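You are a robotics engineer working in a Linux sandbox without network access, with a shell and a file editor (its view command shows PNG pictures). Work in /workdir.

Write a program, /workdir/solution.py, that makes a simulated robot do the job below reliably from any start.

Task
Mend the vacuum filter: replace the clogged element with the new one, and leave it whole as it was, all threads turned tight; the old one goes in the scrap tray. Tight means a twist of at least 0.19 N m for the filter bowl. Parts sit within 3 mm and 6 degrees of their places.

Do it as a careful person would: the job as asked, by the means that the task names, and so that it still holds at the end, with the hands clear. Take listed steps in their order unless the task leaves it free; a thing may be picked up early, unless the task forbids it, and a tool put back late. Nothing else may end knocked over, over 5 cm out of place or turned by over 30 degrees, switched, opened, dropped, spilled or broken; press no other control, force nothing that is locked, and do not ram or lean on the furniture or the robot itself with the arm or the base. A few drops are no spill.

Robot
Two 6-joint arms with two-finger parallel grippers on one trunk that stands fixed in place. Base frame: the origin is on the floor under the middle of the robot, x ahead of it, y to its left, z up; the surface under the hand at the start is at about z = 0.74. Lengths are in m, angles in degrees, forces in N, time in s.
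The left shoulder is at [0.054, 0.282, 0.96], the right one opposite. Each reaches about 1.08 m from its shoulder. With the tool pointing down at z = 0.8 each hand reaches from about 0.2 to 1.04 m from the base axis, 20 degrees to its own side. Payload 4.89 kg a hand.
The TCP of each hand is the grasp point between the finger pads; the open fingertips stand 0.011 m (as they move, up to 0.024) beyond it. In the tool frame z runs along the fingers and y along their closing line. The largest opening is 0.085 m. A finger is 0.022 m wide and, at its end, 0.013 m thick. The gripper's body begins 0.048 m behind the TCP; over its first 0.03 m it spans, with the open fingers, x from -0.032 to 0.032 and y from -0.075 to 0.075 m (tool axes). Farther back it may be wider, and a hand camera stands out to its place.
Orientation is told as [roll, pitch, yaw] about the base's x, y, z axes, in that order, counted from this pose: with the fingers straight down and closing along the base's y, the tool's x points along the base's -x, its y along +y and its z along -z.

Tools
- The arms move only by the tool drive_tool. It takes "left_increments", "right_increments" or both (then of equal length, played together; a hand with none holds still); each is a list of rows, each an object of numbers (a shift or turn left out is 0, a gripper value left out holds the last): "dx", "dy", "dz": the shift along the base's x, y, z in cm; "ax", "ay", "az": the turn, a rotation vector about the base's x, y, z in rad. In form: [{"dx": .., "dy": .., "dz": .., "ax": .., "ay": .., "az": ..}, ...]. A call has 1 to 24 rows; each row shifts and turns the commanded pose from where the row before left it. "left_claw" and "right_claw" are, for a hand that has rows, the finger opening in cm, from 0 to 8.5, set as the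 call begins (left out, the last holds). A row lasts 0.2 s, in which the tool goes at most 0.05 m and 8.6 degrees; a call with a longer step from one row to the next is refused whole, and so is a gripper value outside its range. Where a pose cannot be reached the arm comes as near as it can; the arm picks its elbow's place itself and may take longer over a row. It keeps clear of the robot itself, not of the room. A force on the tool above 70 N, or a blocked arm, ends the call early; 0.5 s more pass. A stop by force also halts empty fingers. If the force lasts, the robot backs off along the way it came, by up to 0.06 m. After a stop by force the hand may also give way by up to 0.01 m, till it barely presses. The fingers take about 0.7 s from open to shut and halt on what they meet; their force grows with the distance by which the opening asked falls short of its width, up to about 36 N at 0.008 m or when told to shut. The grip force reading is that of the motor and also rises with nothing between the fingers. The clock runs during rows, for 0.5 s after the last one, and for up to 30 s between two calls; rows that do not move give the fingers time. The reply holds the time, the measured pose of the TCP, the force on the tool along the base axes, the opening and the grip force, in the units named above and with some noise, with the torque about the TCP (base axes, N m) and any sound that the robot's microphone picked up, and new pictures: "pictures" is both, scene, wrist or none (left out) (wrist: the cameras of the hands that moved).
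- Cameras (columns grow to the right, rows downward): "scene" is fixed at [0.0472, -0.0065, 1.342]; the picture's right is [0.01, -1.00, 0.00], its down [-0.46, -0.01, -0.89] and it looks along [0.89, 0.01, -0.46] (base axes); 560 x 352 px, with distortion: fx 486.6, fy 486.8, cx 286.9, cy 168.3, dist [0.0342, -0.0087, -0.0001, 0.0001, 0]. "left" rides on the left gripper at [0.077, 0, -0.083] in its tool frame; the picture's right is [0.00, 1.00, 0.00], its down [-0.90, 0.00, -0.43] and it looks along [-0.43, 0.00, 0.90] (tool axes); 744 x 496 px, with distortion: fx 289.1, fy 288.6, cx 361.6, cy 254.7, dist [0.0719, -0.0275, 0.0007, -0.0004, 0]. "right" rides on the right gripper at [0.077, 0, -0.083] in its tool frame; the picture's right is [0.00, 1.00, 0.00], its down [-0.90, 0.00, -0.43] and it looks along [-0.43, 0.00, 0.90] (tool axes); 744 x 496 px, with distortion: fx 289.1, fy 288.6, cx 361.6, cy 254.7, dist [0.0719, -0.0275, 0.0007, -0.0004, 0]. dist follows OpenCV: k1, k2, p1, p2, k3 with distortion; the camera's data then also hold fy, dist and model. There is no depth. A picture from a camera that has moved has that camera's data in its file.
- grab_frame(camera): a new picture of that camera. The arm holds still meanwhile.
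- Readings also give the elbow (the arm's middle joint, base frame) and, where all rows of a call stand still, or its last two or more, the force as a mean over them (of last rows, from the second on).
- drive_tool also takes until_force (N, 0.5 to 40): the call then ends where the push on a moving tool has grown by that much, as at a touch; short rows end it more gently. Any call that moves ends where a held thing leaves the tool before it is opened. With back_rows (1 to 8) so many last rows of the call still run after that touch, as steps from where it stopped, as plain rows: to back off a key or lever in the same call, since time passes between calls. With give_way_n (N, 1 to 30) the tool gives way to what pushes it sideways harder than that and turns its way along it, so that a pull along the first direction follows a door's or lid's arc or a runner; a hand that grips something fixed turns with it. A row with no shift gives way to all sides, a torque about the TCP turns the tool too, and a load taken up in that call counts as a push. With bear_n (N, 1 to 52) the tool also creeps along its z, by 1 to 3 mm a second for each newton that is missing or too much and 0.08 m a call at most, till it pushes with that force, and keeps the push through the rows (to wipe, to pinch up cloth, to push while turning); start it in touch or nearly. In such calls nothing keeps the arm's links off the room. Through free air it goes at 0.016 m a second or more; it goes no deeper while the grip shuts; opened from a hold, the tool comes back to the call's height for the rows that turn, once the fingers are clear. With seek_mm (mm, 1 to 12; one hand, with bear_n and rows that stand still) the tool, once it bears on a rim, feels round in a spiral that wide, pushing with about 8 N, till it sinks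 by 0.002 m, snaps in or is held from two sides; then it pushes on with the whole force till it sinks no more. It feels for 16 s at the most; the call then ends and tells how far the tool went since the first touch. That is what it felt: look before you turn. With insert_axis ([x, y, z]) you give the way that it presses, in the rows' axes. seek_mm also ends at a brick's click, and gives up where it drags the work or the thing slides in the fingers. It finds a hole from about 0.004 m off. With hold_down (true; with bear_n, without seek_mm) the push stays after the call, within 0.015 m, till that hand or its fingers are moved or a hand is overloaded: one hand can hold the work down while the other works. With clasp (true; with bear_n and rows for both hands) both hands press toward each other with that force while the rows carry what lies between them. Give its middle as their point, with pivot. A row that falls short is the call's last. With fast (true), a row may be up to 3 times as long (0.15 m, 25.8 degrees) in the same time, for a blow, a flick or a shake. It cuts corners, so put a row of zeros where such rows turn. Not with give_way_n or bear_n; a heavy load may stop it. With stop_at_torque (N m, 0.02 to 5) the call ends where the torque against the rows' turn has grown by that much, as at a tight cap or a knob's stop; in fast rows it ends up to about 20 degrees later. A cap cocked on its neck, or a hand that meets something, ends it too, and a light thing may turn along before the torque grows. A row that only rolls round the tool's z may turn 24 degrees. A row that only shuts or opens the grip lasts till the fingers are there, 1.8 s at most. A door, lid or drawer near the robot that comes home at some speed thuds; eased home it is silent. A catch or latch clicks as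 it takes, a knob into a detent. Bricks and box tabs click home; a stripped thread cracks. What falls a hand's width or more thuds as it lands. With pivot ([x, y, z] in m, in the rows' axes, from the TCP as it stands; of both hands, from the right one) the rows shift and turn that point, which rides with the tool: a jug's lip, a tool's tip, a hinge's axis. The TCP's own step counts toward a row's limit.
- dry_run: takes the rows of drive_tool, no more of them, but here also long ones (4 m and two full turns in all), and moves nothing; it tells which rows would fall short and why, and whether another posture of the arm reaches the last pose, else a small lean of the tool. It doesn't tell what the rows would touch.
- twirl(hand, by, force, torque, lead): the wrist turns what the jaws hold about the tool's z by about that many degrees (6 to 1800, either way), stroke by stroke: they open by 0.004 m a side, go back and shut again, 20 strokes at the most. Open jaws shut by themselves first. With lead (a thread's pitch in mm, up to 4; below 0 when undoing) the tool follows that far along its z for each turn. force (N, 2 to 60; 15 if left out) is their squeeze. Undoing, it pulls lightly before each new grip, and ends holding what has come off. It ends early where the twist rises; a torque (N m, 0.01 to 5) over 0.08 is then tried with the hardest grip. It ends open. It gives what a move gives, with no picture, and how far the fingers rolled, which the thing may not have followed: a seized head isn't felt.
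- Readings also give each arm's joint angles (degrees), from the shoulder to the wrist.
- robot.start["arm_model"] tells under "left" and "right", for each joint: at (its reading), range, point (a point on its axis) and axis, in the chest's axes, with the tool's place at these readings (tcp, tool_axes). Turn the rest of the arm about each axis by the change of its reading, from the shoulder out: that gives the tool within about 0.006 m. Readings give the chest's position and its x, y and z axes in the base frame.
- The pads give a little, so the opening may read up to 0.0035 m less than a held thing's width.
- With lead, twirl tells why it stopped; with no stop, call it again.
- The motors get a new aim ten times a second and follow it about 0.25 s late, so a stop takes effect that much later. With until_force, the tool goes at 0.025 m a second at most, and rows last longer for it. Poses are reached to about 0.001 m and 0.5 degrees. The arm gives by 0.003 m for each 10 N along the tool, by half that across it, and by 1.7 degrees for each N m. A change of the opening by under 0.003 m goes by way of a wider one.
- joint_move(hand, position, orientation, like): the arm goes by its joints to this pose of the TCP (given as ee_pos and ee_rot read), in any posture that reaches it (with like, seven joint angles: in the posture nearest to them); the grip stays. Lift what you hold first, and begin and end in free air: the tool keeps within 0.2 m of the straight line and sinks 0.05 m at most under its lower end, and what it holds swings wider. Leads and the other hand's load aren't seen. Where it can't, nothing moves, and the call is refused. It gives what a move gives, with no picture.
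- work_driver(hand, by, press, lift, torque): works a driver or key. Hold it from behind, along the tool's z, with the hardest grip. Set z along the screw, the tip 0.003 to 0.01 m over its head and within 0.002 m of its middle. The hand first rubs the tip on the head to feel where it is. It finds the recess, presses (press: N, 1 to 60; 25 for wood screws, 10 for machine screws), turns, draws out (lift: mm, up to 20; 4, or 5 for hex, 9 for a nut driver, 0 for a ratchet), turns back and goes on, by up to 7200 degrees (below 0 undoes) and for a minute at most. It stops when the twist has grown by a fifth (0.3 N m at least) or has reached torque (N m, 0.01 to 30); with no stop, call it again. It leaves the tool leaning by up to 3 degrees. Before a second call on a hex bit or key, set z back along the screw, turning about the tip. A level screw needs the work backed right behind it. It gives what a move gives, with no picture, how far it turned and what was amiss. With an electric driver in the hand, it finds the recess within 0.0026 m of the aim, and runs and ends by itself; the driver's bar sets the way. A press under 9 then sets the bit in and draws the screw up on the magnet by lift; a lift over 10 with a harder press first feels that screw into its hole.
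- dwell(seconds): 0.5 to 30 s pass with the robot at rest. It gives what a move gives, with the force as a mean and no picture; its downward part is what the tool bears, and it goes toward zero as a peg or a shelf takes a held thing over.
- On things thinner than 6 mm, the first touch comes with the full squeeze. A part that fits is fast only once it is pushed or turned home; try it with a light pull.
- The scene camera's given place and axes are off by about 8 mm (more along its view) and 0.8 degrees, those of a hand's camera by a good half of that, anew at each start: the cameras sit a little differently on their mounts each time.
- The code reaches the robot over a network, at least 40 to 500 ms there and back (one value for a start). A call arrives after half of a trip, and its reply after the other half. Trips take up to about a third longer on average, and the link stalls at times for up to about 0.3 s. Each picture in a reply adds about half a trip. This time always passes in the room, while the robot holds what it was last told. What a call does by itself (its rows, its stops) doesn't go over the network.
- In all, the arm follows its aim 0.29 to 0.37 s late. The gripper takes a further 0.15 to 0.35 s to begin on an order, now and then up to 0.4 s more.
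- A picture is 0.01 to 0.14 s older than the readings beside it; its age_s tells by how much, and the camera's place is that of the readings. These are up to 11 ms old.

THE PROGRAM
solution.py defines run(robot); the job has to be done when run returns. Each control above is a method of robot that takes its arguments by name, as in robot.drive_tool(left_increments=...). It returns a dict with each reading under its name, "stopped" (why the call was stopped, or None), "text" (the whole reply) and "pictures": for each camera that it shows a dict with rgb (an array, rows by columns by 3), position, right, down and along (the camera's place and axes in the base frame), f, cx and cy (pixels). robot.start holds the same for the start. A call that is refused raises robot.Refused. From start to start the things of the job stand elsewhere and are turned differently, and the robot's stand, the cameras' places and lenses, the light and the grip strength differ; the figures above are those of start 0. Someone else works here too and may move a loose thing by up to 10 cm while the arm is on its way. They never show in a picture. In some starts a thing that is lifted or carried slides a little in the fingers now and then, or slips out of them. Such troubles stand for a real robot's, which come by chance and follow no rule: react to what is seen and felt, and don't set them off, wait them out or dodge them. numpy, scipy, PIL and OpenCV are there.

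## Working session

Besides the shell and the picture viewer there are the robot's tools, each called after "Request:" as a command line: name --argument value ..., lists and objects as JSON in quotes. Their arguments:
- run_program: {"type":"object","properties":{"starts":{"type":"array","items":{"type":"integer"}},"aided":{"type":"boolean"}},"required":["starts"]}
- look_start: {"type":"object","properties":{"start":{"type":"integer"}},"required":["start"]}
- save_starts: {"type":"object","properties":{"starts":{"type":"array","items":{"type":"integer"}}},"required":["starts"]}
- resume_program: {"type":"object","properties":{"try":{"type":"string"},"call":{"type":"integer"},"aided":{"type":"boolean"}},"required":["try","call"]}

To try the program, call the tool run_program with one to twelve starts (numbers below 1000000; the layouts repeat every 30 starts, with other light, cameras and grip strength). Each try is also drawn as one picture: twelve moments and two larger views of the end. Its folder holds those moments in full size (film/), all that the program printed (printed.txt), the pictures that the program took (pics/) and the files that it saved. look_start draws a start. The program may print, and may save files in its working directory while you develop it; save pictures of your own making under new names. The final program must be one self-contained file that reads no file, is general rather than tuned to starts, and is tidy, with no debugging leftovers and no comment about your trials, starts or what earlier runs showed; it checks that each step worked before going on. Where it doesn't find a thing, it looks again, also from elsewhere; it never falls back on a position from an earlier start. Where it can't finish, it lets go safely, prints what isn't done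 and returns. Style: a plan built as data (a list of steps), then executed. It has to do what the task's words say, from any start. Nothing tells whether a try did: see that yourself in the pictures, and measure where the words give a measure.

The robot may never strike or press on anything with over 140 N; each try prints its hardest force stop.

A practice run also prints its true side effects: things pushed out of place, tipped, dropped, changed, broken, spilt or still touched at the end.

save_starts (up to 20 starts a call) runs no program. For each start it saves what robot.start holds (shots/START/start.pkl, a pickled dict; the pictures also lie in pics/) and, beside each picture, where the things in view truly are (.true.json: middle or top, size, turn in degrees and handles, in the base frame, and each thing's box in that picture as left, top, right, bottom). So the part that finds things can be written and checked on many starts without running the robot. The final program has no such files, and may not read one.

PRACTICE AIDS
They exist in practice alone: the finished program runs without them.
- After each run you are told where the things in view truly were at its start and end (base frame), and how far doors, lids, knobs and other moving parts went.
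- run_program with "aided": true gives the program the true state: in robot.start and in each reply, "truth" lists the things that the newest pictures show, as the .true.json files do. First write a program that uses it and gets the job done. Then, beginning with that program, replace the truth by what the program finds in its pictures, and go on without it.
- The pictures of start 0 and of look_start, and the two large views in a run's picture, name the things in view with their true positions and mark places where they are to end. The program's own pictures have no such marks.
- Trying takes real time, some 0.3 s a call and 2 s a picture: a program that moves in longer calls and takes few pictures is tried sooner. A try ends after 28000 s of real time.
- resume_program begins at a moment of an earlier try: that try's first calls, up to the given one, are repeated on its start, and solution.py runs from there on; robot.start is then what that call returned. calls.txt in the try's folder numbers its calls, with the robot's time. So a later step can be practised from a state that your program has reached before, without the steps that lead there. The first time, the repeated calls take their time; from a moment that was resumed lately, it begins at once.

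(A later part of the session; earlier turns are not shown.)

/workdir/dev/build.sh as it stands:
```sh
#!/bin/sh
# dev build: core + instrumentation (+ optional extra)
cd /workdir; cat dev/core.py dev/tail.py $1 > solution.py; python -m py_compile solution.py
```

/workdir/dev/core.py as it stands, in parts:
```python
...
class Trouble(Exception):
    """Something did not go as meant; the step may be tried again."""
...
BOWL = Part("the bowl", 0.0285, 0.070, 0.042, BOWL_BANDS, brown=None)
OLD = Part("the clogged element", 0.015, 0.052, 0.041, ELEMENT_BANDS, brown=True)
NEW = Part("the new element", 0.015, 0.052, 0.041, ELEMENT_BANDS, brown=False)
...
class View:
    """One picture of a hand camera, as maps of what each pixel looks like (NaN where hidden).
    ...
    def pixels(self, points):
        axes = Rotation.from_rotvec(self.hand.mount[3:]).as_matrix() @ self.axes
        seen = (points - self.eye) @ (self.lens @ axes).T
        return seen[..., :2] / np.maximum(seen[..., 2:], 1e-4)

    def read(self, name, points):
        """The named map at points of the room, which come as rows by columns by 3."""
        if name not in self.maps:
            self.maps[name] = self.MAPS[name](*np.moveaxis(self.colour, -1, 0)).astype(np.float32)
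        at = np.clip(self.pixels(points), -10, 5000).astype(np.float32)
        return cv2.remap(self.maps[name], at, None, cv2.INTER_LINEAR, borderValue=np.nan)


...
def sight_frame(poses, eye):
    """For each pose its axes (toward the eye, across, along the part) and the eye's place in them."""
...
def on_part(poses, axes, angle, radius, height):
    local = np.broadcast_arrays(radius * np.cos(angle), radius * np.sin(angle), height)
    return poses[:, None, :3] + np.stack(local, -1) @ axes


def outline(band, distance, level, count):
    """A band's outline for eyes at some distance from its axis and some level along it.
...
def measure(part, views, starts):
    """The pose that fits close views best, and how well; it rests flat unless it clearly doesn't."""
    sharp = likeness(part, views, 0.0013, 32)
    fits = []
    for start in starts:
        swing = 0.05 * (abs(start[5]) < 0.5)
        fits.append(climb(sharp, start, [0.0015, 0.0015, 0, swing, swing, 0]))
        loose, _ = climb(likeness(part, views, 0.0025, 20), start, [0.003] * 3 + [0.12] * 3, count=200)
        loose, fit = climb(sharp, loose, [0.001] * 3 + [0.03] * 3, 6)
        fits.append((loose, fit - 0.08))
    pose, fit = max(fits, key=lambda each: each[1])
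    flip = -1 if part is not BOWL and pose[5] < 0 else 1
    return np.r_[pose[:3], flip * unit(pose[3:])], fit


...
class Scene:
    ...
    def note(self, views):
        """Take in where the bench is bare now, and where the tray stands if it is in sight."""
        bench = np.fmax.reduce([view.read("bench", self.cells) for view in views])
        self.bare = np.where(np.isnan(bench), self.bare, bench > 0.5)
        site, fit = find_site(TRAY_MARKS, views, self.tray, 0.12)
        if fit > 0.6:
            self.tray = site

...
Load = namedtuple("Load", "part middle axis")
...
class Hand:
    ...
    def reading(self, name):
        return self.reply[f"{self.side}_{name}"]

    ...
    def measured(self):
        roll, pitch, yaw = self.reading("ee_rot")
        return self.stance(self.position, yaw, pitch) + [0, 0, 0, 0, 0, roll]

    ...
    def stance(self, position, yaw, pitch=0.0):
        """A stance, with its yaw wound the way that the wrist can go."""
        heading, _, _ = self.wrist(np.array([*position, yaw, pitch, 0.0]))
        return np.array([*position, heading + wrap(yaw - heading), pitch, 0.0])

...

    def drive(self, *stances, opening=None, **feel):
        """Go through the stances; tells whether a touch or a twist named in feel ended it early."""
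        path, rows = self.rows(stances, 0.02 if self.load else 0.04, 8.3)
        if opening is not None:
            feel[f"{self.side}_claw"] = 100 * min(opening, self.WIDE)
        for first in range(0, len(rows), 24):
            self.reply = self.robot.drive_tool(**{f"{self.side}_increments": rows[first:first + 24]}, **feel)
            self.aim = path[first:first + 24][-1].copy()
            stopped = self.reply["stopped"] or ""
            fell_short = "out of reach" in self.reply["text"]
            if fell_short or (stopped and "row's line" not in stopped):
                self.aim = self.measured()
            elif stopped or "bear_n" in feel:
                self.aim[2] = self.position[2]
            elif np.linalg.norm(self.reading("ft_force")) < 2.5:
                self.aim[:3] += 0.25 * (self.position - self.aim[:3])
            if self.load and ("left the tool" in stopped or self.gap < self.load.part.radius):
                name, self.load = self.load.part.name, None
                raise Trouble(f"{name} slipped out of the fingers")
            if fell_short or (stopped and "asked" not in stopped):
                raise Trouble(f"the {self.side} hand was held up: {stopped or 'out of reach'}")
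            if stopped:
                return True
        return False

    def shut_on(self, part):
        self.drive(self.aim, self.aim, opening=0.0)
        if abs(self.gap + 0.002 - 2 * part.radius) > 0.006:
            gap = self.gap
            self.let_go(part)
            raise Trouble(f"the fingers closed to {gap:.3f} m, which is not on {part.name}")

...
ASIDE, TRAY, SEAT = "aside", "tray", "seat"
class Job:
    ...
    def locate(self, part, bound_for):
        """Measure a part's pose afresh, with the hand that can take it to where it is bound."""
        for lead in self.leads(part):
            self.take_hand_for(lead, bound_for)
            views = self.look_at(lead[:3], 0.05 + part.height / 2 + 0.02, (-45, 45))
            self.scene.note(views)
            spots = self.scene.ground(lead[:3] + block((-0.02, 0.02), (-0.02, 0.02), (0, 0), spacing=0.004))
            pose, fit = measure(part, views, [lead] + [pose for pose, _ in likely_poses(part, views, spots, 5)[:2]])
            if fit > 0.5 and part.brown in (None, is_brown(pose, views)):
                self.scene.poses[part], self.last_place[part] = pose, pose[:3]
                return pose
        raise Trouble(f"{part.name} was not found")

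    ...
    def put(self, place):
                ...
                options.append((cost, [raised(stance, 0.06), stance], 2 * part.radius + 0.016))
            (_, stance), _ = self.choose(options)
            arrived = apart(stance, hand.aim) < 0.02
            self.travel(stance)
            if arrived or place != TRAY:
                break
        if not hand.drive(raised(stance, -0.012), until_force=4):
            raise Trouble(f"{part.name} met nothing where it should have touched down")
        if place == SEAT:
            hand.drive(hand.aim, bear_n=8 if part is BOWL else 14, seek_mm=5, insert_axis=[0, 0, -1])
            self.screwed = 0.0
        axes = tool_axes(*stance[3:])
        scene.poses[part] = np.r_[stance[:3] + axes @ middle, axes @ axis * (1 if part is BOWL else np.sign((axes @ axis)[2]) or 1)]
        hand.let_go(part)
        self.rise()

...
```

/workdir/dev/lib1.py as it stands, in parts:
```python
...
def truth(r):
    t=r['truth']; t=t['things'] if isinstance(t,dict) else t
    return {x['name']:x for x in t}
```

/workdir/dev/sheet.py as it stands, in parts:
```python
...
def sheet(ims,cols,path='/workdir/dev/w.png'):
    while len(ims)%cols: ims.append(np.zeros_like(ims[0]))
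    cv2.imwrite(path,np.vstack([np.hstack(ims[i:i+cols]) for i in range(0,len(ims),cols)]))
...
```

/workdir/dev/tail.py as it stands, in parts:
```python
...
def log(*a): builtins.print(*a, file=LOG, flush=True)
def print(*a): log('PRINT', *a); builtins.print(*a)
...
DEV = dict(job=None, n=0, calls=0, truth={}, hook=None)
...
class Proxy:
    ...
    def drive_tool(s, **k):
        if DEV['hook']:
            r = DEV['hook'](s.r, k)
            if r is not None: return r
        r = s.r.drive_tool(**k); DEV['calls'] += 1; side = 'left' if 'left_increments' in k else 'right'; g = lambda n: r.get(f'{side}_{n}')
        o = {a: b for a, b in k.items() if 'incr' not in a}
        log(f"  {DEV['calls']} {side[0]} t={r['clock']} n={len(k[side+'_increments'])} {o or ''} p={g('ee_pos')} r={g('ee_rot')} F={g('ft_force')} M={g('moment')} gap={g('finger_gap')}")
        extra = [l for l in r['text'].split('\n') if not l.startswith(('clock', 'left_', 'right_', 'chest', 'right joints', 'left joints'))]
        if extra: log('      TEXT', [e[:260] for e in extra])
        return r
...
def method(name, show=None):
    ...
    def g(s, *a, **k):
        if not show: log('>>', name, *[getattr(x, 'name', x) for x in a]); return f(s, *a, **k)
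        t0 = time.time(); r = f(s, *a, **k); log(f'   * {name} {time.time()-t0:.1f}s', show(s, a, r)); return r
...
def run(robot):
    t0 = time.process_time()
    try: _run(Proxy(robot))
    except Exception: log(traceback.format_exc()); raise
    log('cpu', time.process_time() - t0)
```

View /workdir/runs/012_start1/film.png

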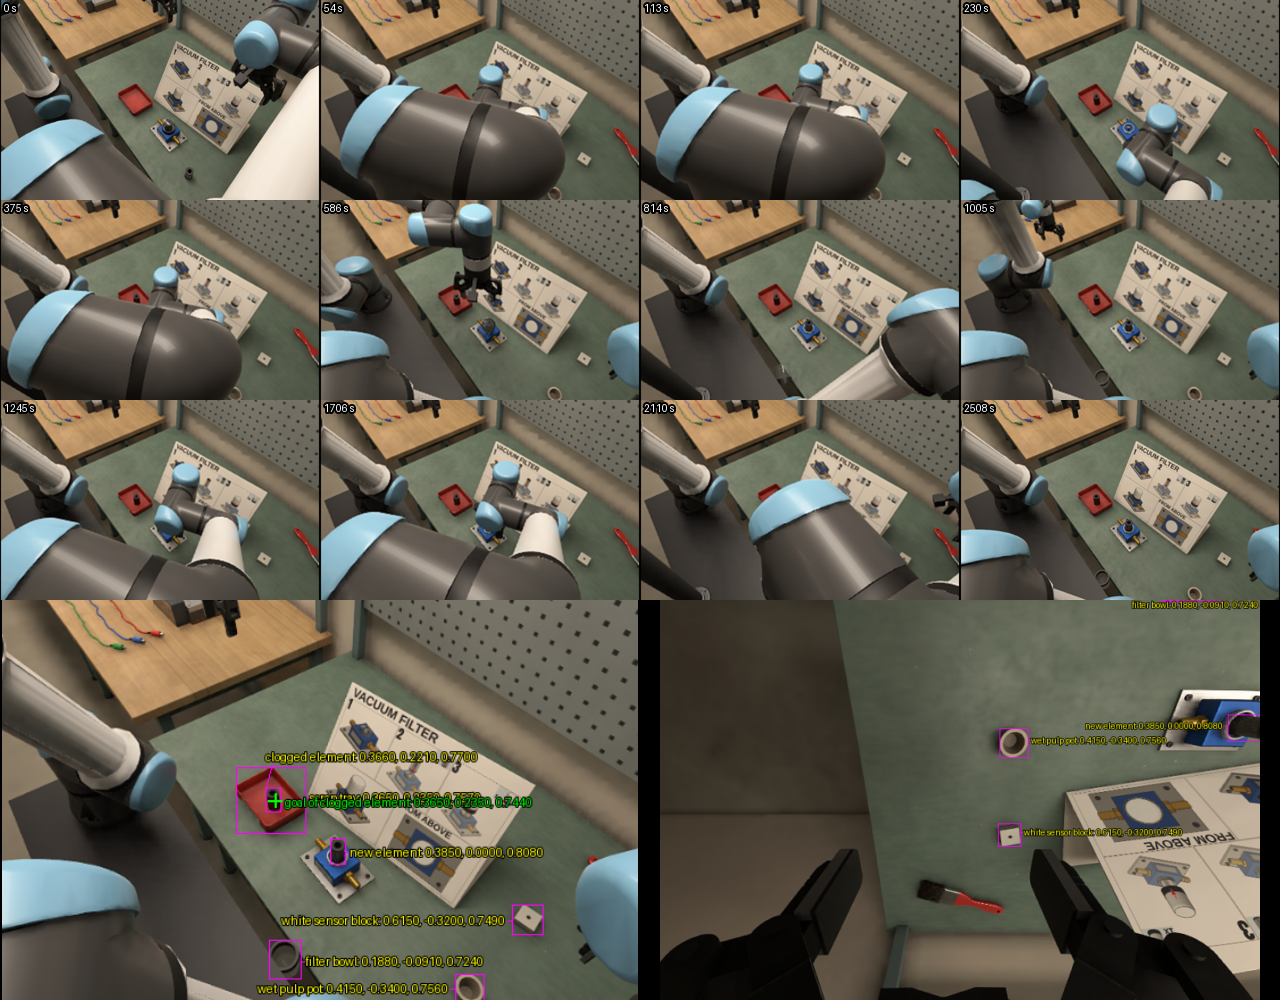

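```bash
cd /workdir; cat dev/sheet.py; cat > dev/o2.py <<'EOF'
"""offline helpers for core.py + vNNN.pkl"""
import sys, pickle, glob, cv2, numpy as np
sys.path.insert(0,'/workdir/dev')
import core
from core import *
from sheet import sheet
NAMES = {BOWL: 'filter bowl', OLD: 'clogged element', NEW: 'new element'}
PARTS = {p.name:p for p in NAMES}
class FH(Hand):
    position=None; axes=None; gap=None
    def __init__(s,d):
        s.position,s.axes,s.gap=d['pos'],d['R'],d['gap']; s.mount=np.array(d['mount']); s.tints=list(d['tints']); s.side=d['side']
        s.load=d['load'] and Load(PARTS[d['load'][0]],*d['load'][1:])
def raw(run,n): return pickle.load(open(glob.glob(f'/workdir/runs/{run}/**/v{n:03d}.pkl',recursive=True)[0],'rb'))
def load(run,n,mount=None):
    d=raw(run,n); p=dict(d['pic']); p['rgb']=cv2.imdecode(p['jpg'],1); h=FH(d)
    if mount is not None: h.mount=mount
    v=View(p,h); v.d=d
    m=cv2.initUndistortRectifyMap(v.lens,np.array(p['dist'],float),None,v.lens,p['rgb'].shape[1::-1],cv2.CV_32FC1)
    v.rgb=cv2.remap(p['rgb'],*m,cv2.INTER_LINEAR)
    t=d['truth']; v.truth={x['name']:x for x in t or []}
    return v
def crop(v,centre,half=0.06,size=420,poses=(),m=None,gain=1.0):
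    c=v.pixels(np.array(centre,float)); r=half*v.lens[0,0]/np.linalg.norm(centre-v.eye)
    s=size/(2*r); M=np.array([[s,0,size/2-s*c[0]],[0,s,size/2-s*c[1]]])
    if m:
        v.read(m,np.zeros((1,1,3))); a=v.maps[m]; lo,hi=np.nanpercentile(cv2.warpAffine(a,M,(size,size)),[1,99]); src=np.dstack([np.nan_to_num(np.clip((a-lo)/(hi-lo),0,1))*255]*3).astype(np.uint8)
    else: src=np.clip(v.rgb*gain,0,255).astype(np.uint8)
    im=cv2.warpAffine(src,M,(size,size),flags=cv2.INTER_CUBIC)
    for part,pose,col in poses:
        pose=np.array(pose,float)[None]; axes,dist,lev=sight_frame(pose,v.eye)
        for b in part.bands:
            a,h,ra,ax,w=outline(b,dist,lev,48); pts=v.pixels(on_part(pose,axes,a,b.radius,h))[0]
            for p,ww in zip(pts,w[0]):
                if ww>0: cv2.circle(im,tuple(int(x) for x in M@[*p,1]),1,col,-1)
    return im
EOF
cat > /tmp/a.py <<'EOF'
from o2 import *
ims=[]
for n in (8,9,32,33,34,35,11,29,27):
    v=load('012_start1',n); t=v.truth['filter bowl' if n!=27 else 'new element']['centre']
    ims.append(crop(v,t,gain=1.4))
sheet(ims,3)
EOF
cd dev; python /tmp/a.py 2>&1 || PYTHONPATH=. python /tmp/a.py
```

```text
import sys,pickle,cv2,numpy as np
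def sheet(ims,cols,path='/workdir/dev/w.png'):
    while len(ims)%cols: ims.append(np.zeros_like(ims[0]))
    cv2.imwrite(path,np.vstack([np.hstack(ims[i:i+cols]) for i in range(0,len(ims),cols)]))
if __name__=='__main__':
    d=sys.argv[1]; ims=[]
    for n in sys.argv[2:]:
        im=pickle.load(open(f'{d}/{n}.pkl','rb'))['pic']['rgb'][60:496,170:560,::-1].copy()
        cv2.putText(im,n,(5,20),0,0.7,(0,255,255),2); ims.append(im)
    sheet(ims,4)
Traceback (most recent call last):
  File "/tmp/a.py", line 1, in <module>
    from o2 import *
ModuleNotFoundError: No module named 'o2'Traceback (most recent call last):
  File "/tmp/a.py", line 1, in <module>
    from o2 import *
  File "/workdir/dev/o2.py", line 2, in <module>
    import sys, pickle, glob, cv2, numpy as np
ModuleNotFoundError: No module named 'cv2'
```

View /workdir/dev/w.png

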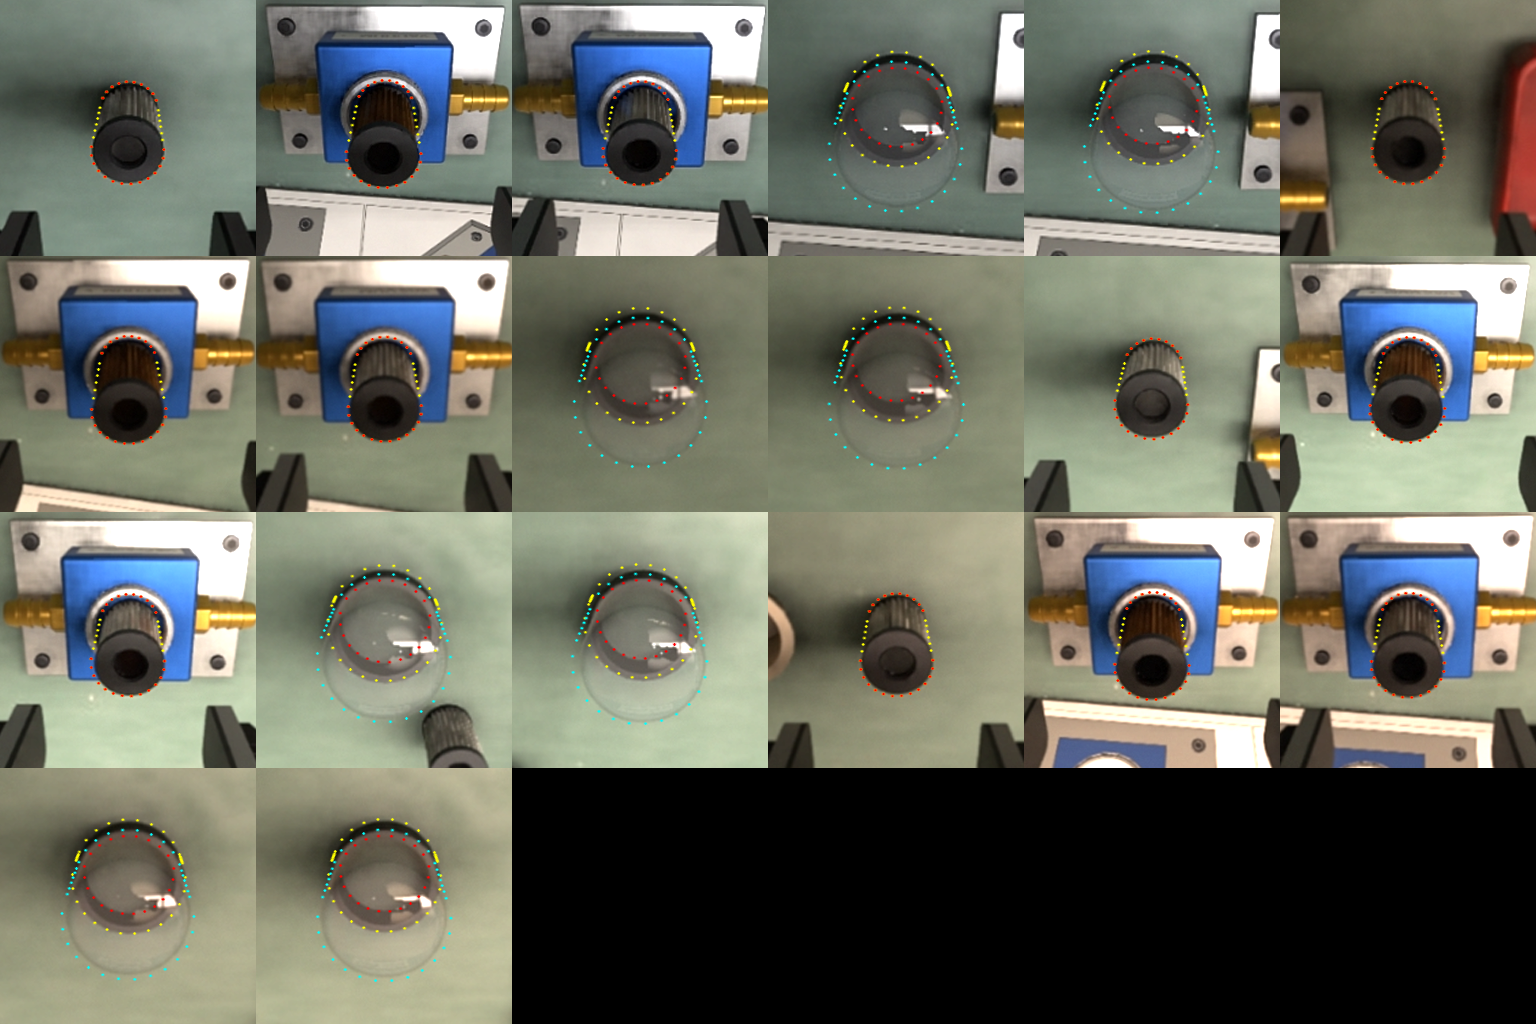

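```bash
cd /workdir; cat > dev/py <<'EOF'
#!/bin/sh
PYTHONPATH=/workdir/dev:$PYTHONPATH exec python "$@"
EOF
chmod +x dev/py; sed -i 's/^def crop\(.*\)/def crop\1/; s/    return im$/    return np.ascontiguousarray(im[...,::-1])/' dev/o2.py; dev/py /tmp/a.py
```

```text
(no output)
```

View /workdir/dev/w.png

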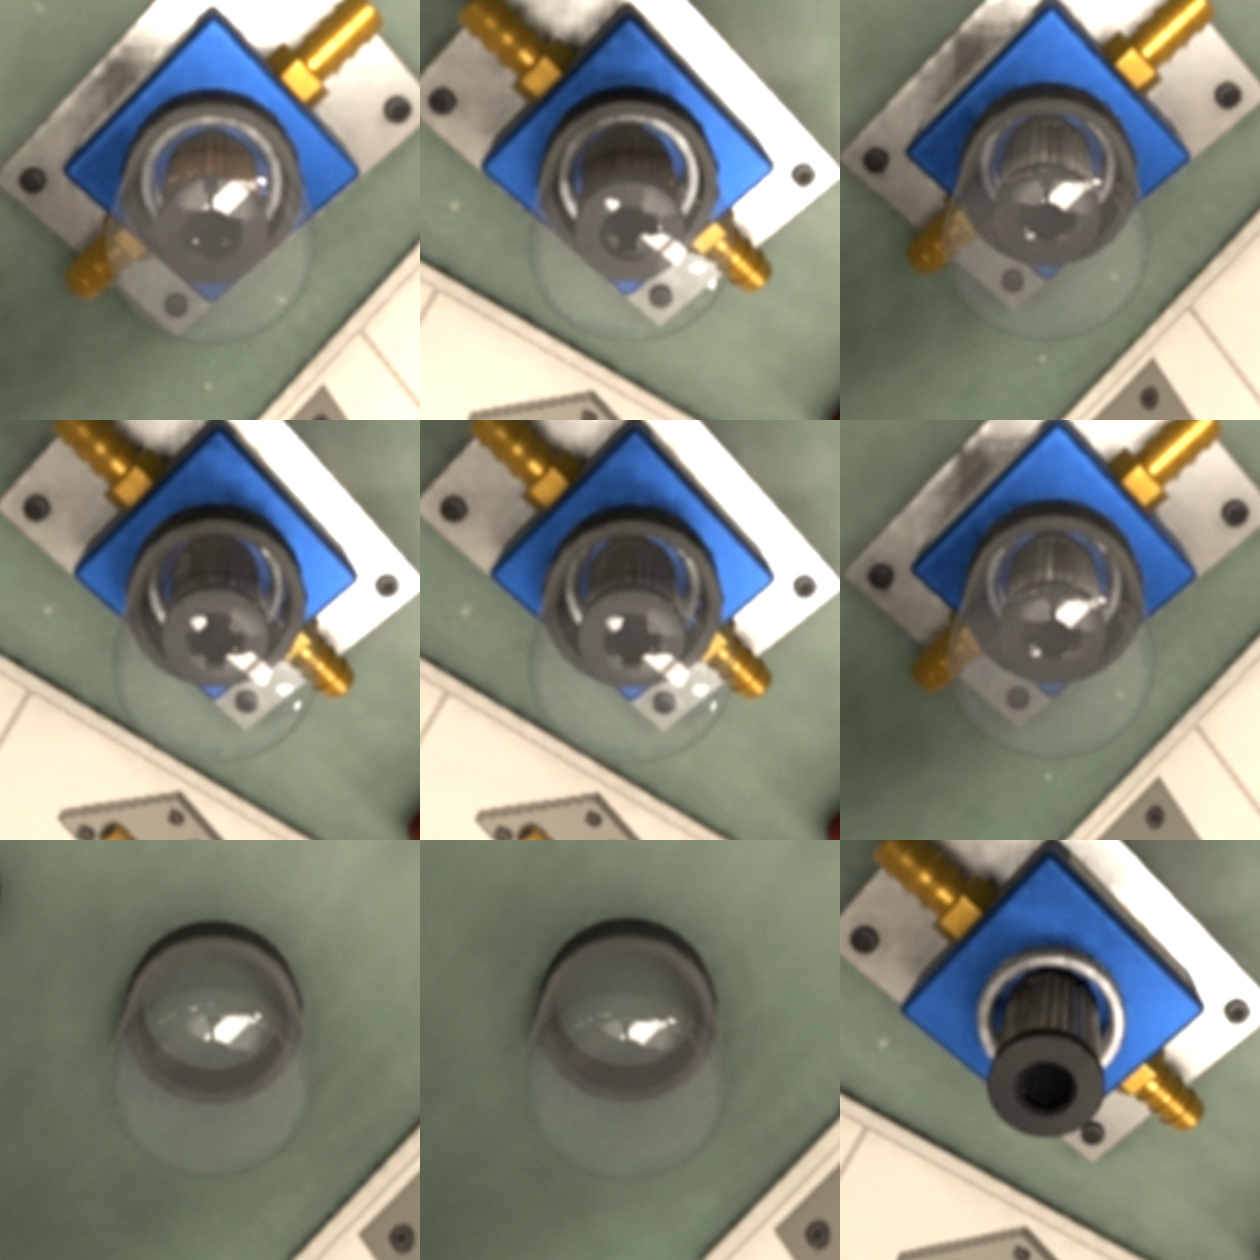

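```bash
cd /workdir; sed -n 146,172p runs/012_start1/log.txt | cut -c1-300; cat > /tmp/a.py <<'EOF'
from o2 import *
d=raw('012_start1',38)
for t in d['truth']:
    if 'bowl' in t['name']: print(t)
d=pickle.load(open('runs/010_start10/'+sorted(__import__('os').listdir('runs/010_start10'))[5],'rb')); print(d.keys(), d['pic'].keys())
EOF
dev/py /tmp/a.py; ls runs/010_start10; du -sh runs; df -h . | tail -1; grep -n "TRUE (\[0.[0-9]*, [-0-9.]*, 0.[0-9]*\], 'tilt', [1-9]" runs/012_start1/log.txt | awk -F'TRUE' '{print $2}' | uniq -c
```

```text
  101 r t=233.3 n=8 {'right_claw': 5.2} p=[0.336, -0.1885, 0.8605] r=[0.0, -0.1, 0.1] F=[-0.1, -0.3, -0.4] M=[-0.01, -0.02, 0.01] gap=0.052
  102 VIEW v022
  103 r t=237.8 n=3 {'until_force': 5} p=[0.3354, -0.19, 0.7774] r=[0.0, 0.0, 0.0] F=[0.6, -0.2, -0.4] M=[-0.01, -0.04, 0.03] gap=0.052
  104 r t=239.6 n=2 {'right_claw': 0.0} p=[0.3353, -0.19, 0.7775] r=[0.0, -0.1, 0.0] F=[-0.7, -0.1, 0.4] M=[-0.02, 0.02, 0.0] gap=0.0289
   * hold 0.0s ([-0.0004, 0.0, 0.017], [-0.02, 0.0, -1.0])
>> put seat
  105 r t=240.8 n=2  p=[0.3359, -0.1883, 0.8111] r=[0.0, 0.0, 0.0] F=[-0.1, 0.4, 0.2] M=[0.02, 0.0, 0.01] gap=0.0289
   * choose 0.4s (11, [0.383, -0.0, 0.825, -0.012, -1.367], 0.046, 'awk', np.float64(14.9))
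  107 r t=245.1 n=16  p=[0.3834, 0.0009, 0.8681] r=[0.1, -1.2, 0.0] F=[-0.1, 0.0, -0.2] M=[-0.02, 0.01, -0.01] gap=0.0289
  108 r t=247.5 n=3 {'until_force': 4} p=[0.3839, 0.0004, 0.834] r=[0.1, -1.2, 0.0] F=[-0.3, 0.1, 0.1] M=[-0.01, 0.0, -0.02] gap=0.0289
      TEXT ["stopped in row 3 (right hand): the force on the tool changed by as much as was asked; the commanded pose now lies on the row's line, as far along as the tool got"]
  109 r t=254.7 n=1 {'bear_n': 14, 'seek_mm': 5, 'insert_axis': [0, 0, -1]} p=[0.3852, -0.0014, 0.8198] r=[0.2, -0.6, 0.2] F=[-0.8, -0.4, 1.0] M=[0.02, 0.0, 0.0] gap=0.0289
      TEXT ['the right tool went since the first touch: [0.0011, -0.0004, -0.0001]', 'stopped in row 1 (right hand): it sank and bears again, or is held from two sides; the commanded pose is now the measured one']
PRINT Trouble while trying to seat the new element: the right hand was held up: stopped in row 1 (right hand): it sank and bears again, or is held from two sides; the commanded pose is now the measured one.
>> make_safe
>> put aside
  110 r t=256.1 n=3  p=[0.3856, -0.0004, 0.8673] r=[0.2, -0.6, 0.2] F=[0.0, 0.2, 0.2] M=[0.02, 0.0, 0.0] gap=0.0289
  111 VIEW v023
   * find_site 0.1s ('tray', [0.374, 0.146, 5.182], 0.42)
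   * choose 5.6s (275, [0.339, -0.14, 0.783, -0.012, -1.367], 0.046, 'awk', 0.0)
  113 r t=264.1 n=15  p=[0.3394, -0.1387, 0.811] r=[0.1, -1.5, 0.1] F=[-0.2, 0.4, -0.5] M=[-0.02, 0.04, 0.02] gap=0.0289
  114 r t=266.6 n=3 {'until_force': 4} p=[0.3386, -0.1391, 0.7763] r=[0.1, -1.5, 0.1] F=[0.4, 0.6, 1.4] M=[0.03, -0.04, -0.02] gap=0.0289
      TEXT ["stopped in row 3 (right hand): the force on the tool changed by as much as was asked; the commanded pose now lies on the row's line, as far along as the tool got"]
  115 r t=268.0 n=1 {'right_claw': 4.6} p=[0.3385, -0.1392, 0.7763] r=[0.1, -1.5, 0.1] F=[0.4, -0.2, -0.1] M=[0.01, 0.01, -0.01] gap=0.0464
  116 r t=269.4 n=3  p=[0.3378, -0.1385, 0.8611] r=[0.2, -1.6, 0.2] F=[0.1, -0.6, 0.5] M=[-0.01, 0.0, 0.01] gap=0.0464
  117 r t=270.8 n=1 {'right_claw': 6.039999999999999} p=[0.3377, -0.1386, 0.8612] r=[-0.1, -1.5, 0.1] F=[0.1, 0.0, -0.9] M=[0.01, 0.0, -0.05] gap=0.0602
   * choose 0.6s (28, [0.34, -0.14, 0.862, -45.012, 0.0], 0.085, 'awk', 0.0)
{'name': 'filter bowl', 'centre': [0.367, -0.008, 0.837], 'size': [0.057, 0.057, 0.07], 'yaw': 3.0, 'tilt': 41, 'foot_top_z': [0.787, 0.886]}
dict_keys(['pic', 'pos', 'R', 'truth']) dict_keys(['position', 'right', 'down', 'along', 'f', 'cx', 'cy', 'fy', 'dist', 'model', 'age_s', 'rgb'])
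01_survey_left.pkl
02_survey_left.pkl
03_survey_right.pkl
04_survey_right.pkl
05_cal_right.pkl
06_cal_right.pkl
07_cal_right.pkl
08_cal_right.pkl
09_bowl_up_right.pkl
10_bowl_carried_right.pkl
11_bowl_down_right.pkl
12_old_right.pkl
13_old_up_right.pkl
14_old_carried_right.pkl
15_old_down_right.pkl
16_spigot_right.pkl
17_new_right.pkl
18_new_around_right.pkl
19_new_up_right.pkl
20_new_carried_right.pkl
21_new_in_right.pkl
22_bowl_right.pkl
23_bowl_around_right.pkl
24_bowl_up2_right.pkl
25_bowl_carried2_right.pkl
26_bowl_on_right.pkl
27_screw_right.pkl
28_screw_right.pkl
29_screw_right.pkl
30_screw_right.pkl
31_screw_right.pkl
32_screw_right.pkl
33_screw_right.pkl
34_screw_right.pkl
35_screw_right.pkl
36_screw_right.pkl
37_end_right.pkl
calls.txt
film
film.png
log.txt
pics
printed.txt
solution.py
1.2G	runs
/dev/vda        252G  2.6G   79G   4% /
```

```bash
cd /workdir; python - <<'EOF'
import re
s=open('dev/core.py').read()
old=s[s.index("    def drive(self, *stances"):s.index("    def shut_on")]
new='''    def drive(self, *stances, opening=None, **feel):
        """Go through the stances; tells whether a touch or a twist named in feel ended it early."""
        path, rows = self.rows(stances, 0.02 if self.load else 0.04, 8.3)
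        if opening is not None:
            feel[f"{self.side}_claw"] = 100 * min(opening, self.WIDE)
        for first in range(0, len(rows), 24):
            self.reply = self.robot.drive_tool(**{f"{self.side}_increments": rows[first:first + 24]}, **feel)
            self.aim = path[first:first + 24][-1].copy()
            stopped = self.reply["stopped"] or ""
            fell_short = "out of reach" in self.reply["text"]
            if fell_short or "now the measured one" in stopped:
                self.aim = self.measured()
            elif stopped or "bear_n" in feel:
                self.aim[2] = self.position[2]
            elif np.linalg.norm(self.reading("ft_force")) < 2.5:
                drift = self.measured() - self.aim
                self.aim += drift * np.where(np.abs(drift) > [0.003] * 3 + [0.7] * 3, 1.0, 0.25)
            if self.load and ("left the tool" in stopped or self.gap < self.load.part.radius):
                name, self.load = self.load.part.name, None
                raise Trouble(f"{name} slipped out of the fingers")
            if fell_short or (stopped and not any(words in stopped for words in ("asked", "bears again"))):
                raise Trouble(f"the {self.side} hand was held up: {stopped or 'out of reach'}")
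            if stopped:
                return True
        return False

'''
s=s.replace(old,new)
s=s.replace('''        if place == SEAT:
            hand.drive(hand.aim, bear_n=8 if part is BOWL else 14, seek_mm=5, insert_axis=[0, 0, -1])
            self.screwed = 0.0
''','''        if place == SEAT:
            self.screwed = 0.0
            for feel in ({"bear_n": 8}, {"bear_n": 10, "seek_mm": 5}):
                if hand.position[2] > stance[2] + 0.004:
                    hand.drive(*[hand.aim] * 8, insert_axis=[0, 0, -1], **feel)
''')
s=s.replace("fits.append((loose, fit - 0.08))","fits.append((loose, fit - 0.2))")
s=s.replace("        if fit > 0.6:\n            self.tray = site","        if fit > 0.75:\n            self.tray = site")
s=s.replace("if fit > 0.5 and part.brown","if fit > 0.45 and part.brown")
open('dev/core.py','w').write(s)
t=open('dev/tail.py').read()
t=t.replace("        if DEV['hook']:","        if DEV['calls'] > DEV.get('cap', 420): raise SystemError('cap')\n        if DEV['hook']:")
t=t.replace("'right joints', 'left joints'","'right joints', 'left joints', 'stops so far'")
t=t.replace("if extra: log('      TEXT', [e[:260] for e in extra])","if extra: log('      TEXT', [e.replace(\"the force on the tool changed by as much as was asked; the commanded pose now lies on the row's line, as far along as the tool got\", 'TOUCH')[:260] for e in extra])")
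t=t.replace("    except Exception: log(traceback","    except SystemError: log('CAP')\n    except Exception: log(traceback")
t=t.replace("log('>>', name, *[getattr(x, 'name', x) for x in a])","log('>>', name, *[getattr(x, 'name', x) for x in a if not isinstance(x, list)])")
open('dev/tail.py','w').write(t)
EOF
sh dev/build.sh
```

```text
(no output)
```

Request:
run_program --starts '[0,7,10,15]' --aided true

```text
start 0: the program ran to its end; ended at 557 s after 230 calls; force stops 0; side effects: none; picture: runs/013_start0/film.png
truly, at the start (base frame, m): new element middle [0.878, -0.087, 0.766], turned 84.0 degrees; filter bowl middle [0.767, -0.06, 0.817], turned -135.0 degrees; clogged element middle [0.767, -0.06, 0.808], turned -135.0 degrees; scrap top [0.919, 0.12, 0.744], turned -135.0 degrees; wet pulp pot middle [0.548, -0.322, 0.756], turned -148.0 degrees; white sensor block middle [0.703, -0.449, 0.749], turned -33.0 degrees
truly, at the end (base frame, m): new element middle [0.767, -0.06, 0.808], turned 85.0 degrees; filter bowl middle [0.767, -0.06, 0.817], turned 144.0 degrees; clogged element middle [0.904, 0.131, 0.77], turned -133.0 degrees; scrap top [0.919, 0.12, 0.744], turned -135.0 degrees; wet pulp pot middle [0.548, -0.322, 0.756], turned -148.0 degrees
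Trouble while trying to unscrew the bowl and stand it aside: the bowl slipped out of the fingers.
Done: the new element is in, the old one in the tray, the bowl tight at 0.59 N m.

start 7: the program ran to its end; ended at 494 s after 233 calls; force stops 0; side effects: none; picture: runs/013_start7/film.png
truly, at the start (base frame, m): new element middle [0.439, -0.216, 0.766], turned -74.0 degrees; filter bowl middle [0.435, 0.0, 0.817], turned -90.0 degrees; clogged element middle [0.435, 0.0, 0.808], turned -90.0 degrees; scrap top [0.415, 0.235, 0.744], turned -90.0 degrees; white sensor block middle [0.665, -0.32, 0.749], turned 12.0 degrees; scrap tray middle [0.415, 0.235, 0.757], turned -90.0 degrees; filter leaflet middle [0.639, 0.008, 0.873], turned -88.0 degrees; wet pulp pot middle [0.465, -0.34, 0.756], turned -103.0 degrees; paint brush middle [0.855, -0.42, 0.748], turned -110.0 degrees
truly, at the end (base frame, m): new element middle [0.42, 0.126, 0.755], turned 74.0 degrees; filter bowl middle [0.481, -0.14, 0.775], turned -2.0 degrees; clogged element middle [0.421, 0.266, 0.77], turned -91.0 degrees; scrap top [0.415, 0.235, 0.744], turned -90.0 degrees; wet pulp pot middle [0.465, -0.34, 0.756], turned -103.0 degrees; scrap tray middle [0.415, 0.235, 0.757], turned -90.0 degrees; white sensor block middle [0.665, -0.32, 0.749], turned 12.0 degrees
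Trouble while trying to seat the new element: the new element slipped out of the fingers.
Trouble while trying to seat the new element: the new element is no longer where it was.
Trouble while trying to seat the new element: the new element is no longer where it was.
Trouble while trying to seat the new element: the new element is no longer where it was.
Trouble while trying to seat the new element: a finger met something on the way down to the new element.
Trouble while trying to seat the new element: a finger met something on the way down to the new element.
Trouble while trying to seat the new element: the new element is no longer where it was.
Trouble while trying to seat the new element: a finger met something on the way down to the new element.
Not done: seat the new element; put the bowl back on its neck; screw the bowl tight.

start 10: the program ran to its end; ended at 429 s after 193 calls; force stops 0; side effects: none; picture: runs/013_start10/film.png
truly, at the start (base frame, m): new element middle [0.475, -0.199, 0.766], turned -93.0 degrees; filter bowl middle [0.435, -0.05, 0.817], turned -90.0 degrees; clogged element middle [0.435, -0.05, 0.808], turned -90.0 degrees; scrap top [0.415, 0.185, 0.744], turned -90.0 degrees; filter leaflet middle [0.719, 0.061, 0.873], turned -83.0 degrees; scrap tray middle [0.415, 0.185, 0.757], turned -90.0 degrees; white sensor block middle [0.665, -0.37, 0.749], turned 12.0 degrees; wet pulp pot middle [0.465, -0.39, 0.756], turned -103.0 degrees; paint brush middle [0.855, -0.47, 0.748], turned -110.0 degrees
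truly, at the end (base frame, m): new element middle [0.435, -0.05, 0.808], turned -103.0 degrees; filter bowl middle [0.435, -0.05, 0.817], turned 5.0 degrees; clogged element middle [0.416, 0.187, 0.77], turned -81.0 degrees; scrap top [0.415, 0.185, 0.744], turned -90.0 degrees; wet pulp pot middle [0.465, -0.39, 0.756], turned -103.0 degrees; white sensor block middle [0.665, -0.37, 0.749], turned 12.0 degrees; scrap tray middle [0.415, 0.185, 0.757], turned -90.0 degrees
Done: the new element is in, the old one in the tray, the bowl tight at 0.60 N m.

start 15: the program ran to its end; ended at 445 s after 184 calls; force stops 0; side effects: none; picture: runs/013_start15/film.png
truly, at the start (base frame, m): new element middle [0.524, -0.162, 0.766], turned -156.0 degrees; filter bowl middle [0.435, -0.05, 0.817], turned -90.0 degrees; clogged element middle [0.435, -0.05, 0.808], turned -90.0 degrees; scrap top [0.415, 0.185, 0.744], turned -90.0 degrees; scrap tray middle [0.415, 0.185, 0.757], turned -90.0 degrees; white sensor block middle [0.665, -0.37, 0.749], turned 12.0 degrees; filter leaflet middle [0.709, -0.039, 0.873], turned -89.0 degrees; wet pulp pot middle [0.465, -0.39, 0.756], turned -103.0 degrees
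truly, at the end (base frame, m): new element middle [0.435, -0.05, 0.808], turned -157.0 degrees; filter bowl middle [0.435, -0.05, 0.817], turned -7.0 degrees; clogged element middle [0.417, 0.191, 0.77], turned -90.0 degrees; scrap top [0.415, 0.185, 0.744], turned -90.0 degrees; wet pulp pot middle [0.465, -0.39, 0.756], turned -103.0 degrees; white sensor block middle [0.665, -0.37, 0.749], turned 12.0 degrees; scrap tray middle [0.415, 0.185, 0.757], turned -90.0 degrees
Done: the new element is in, the old one in the tray, the bowl tight at 0.39 N m.
```

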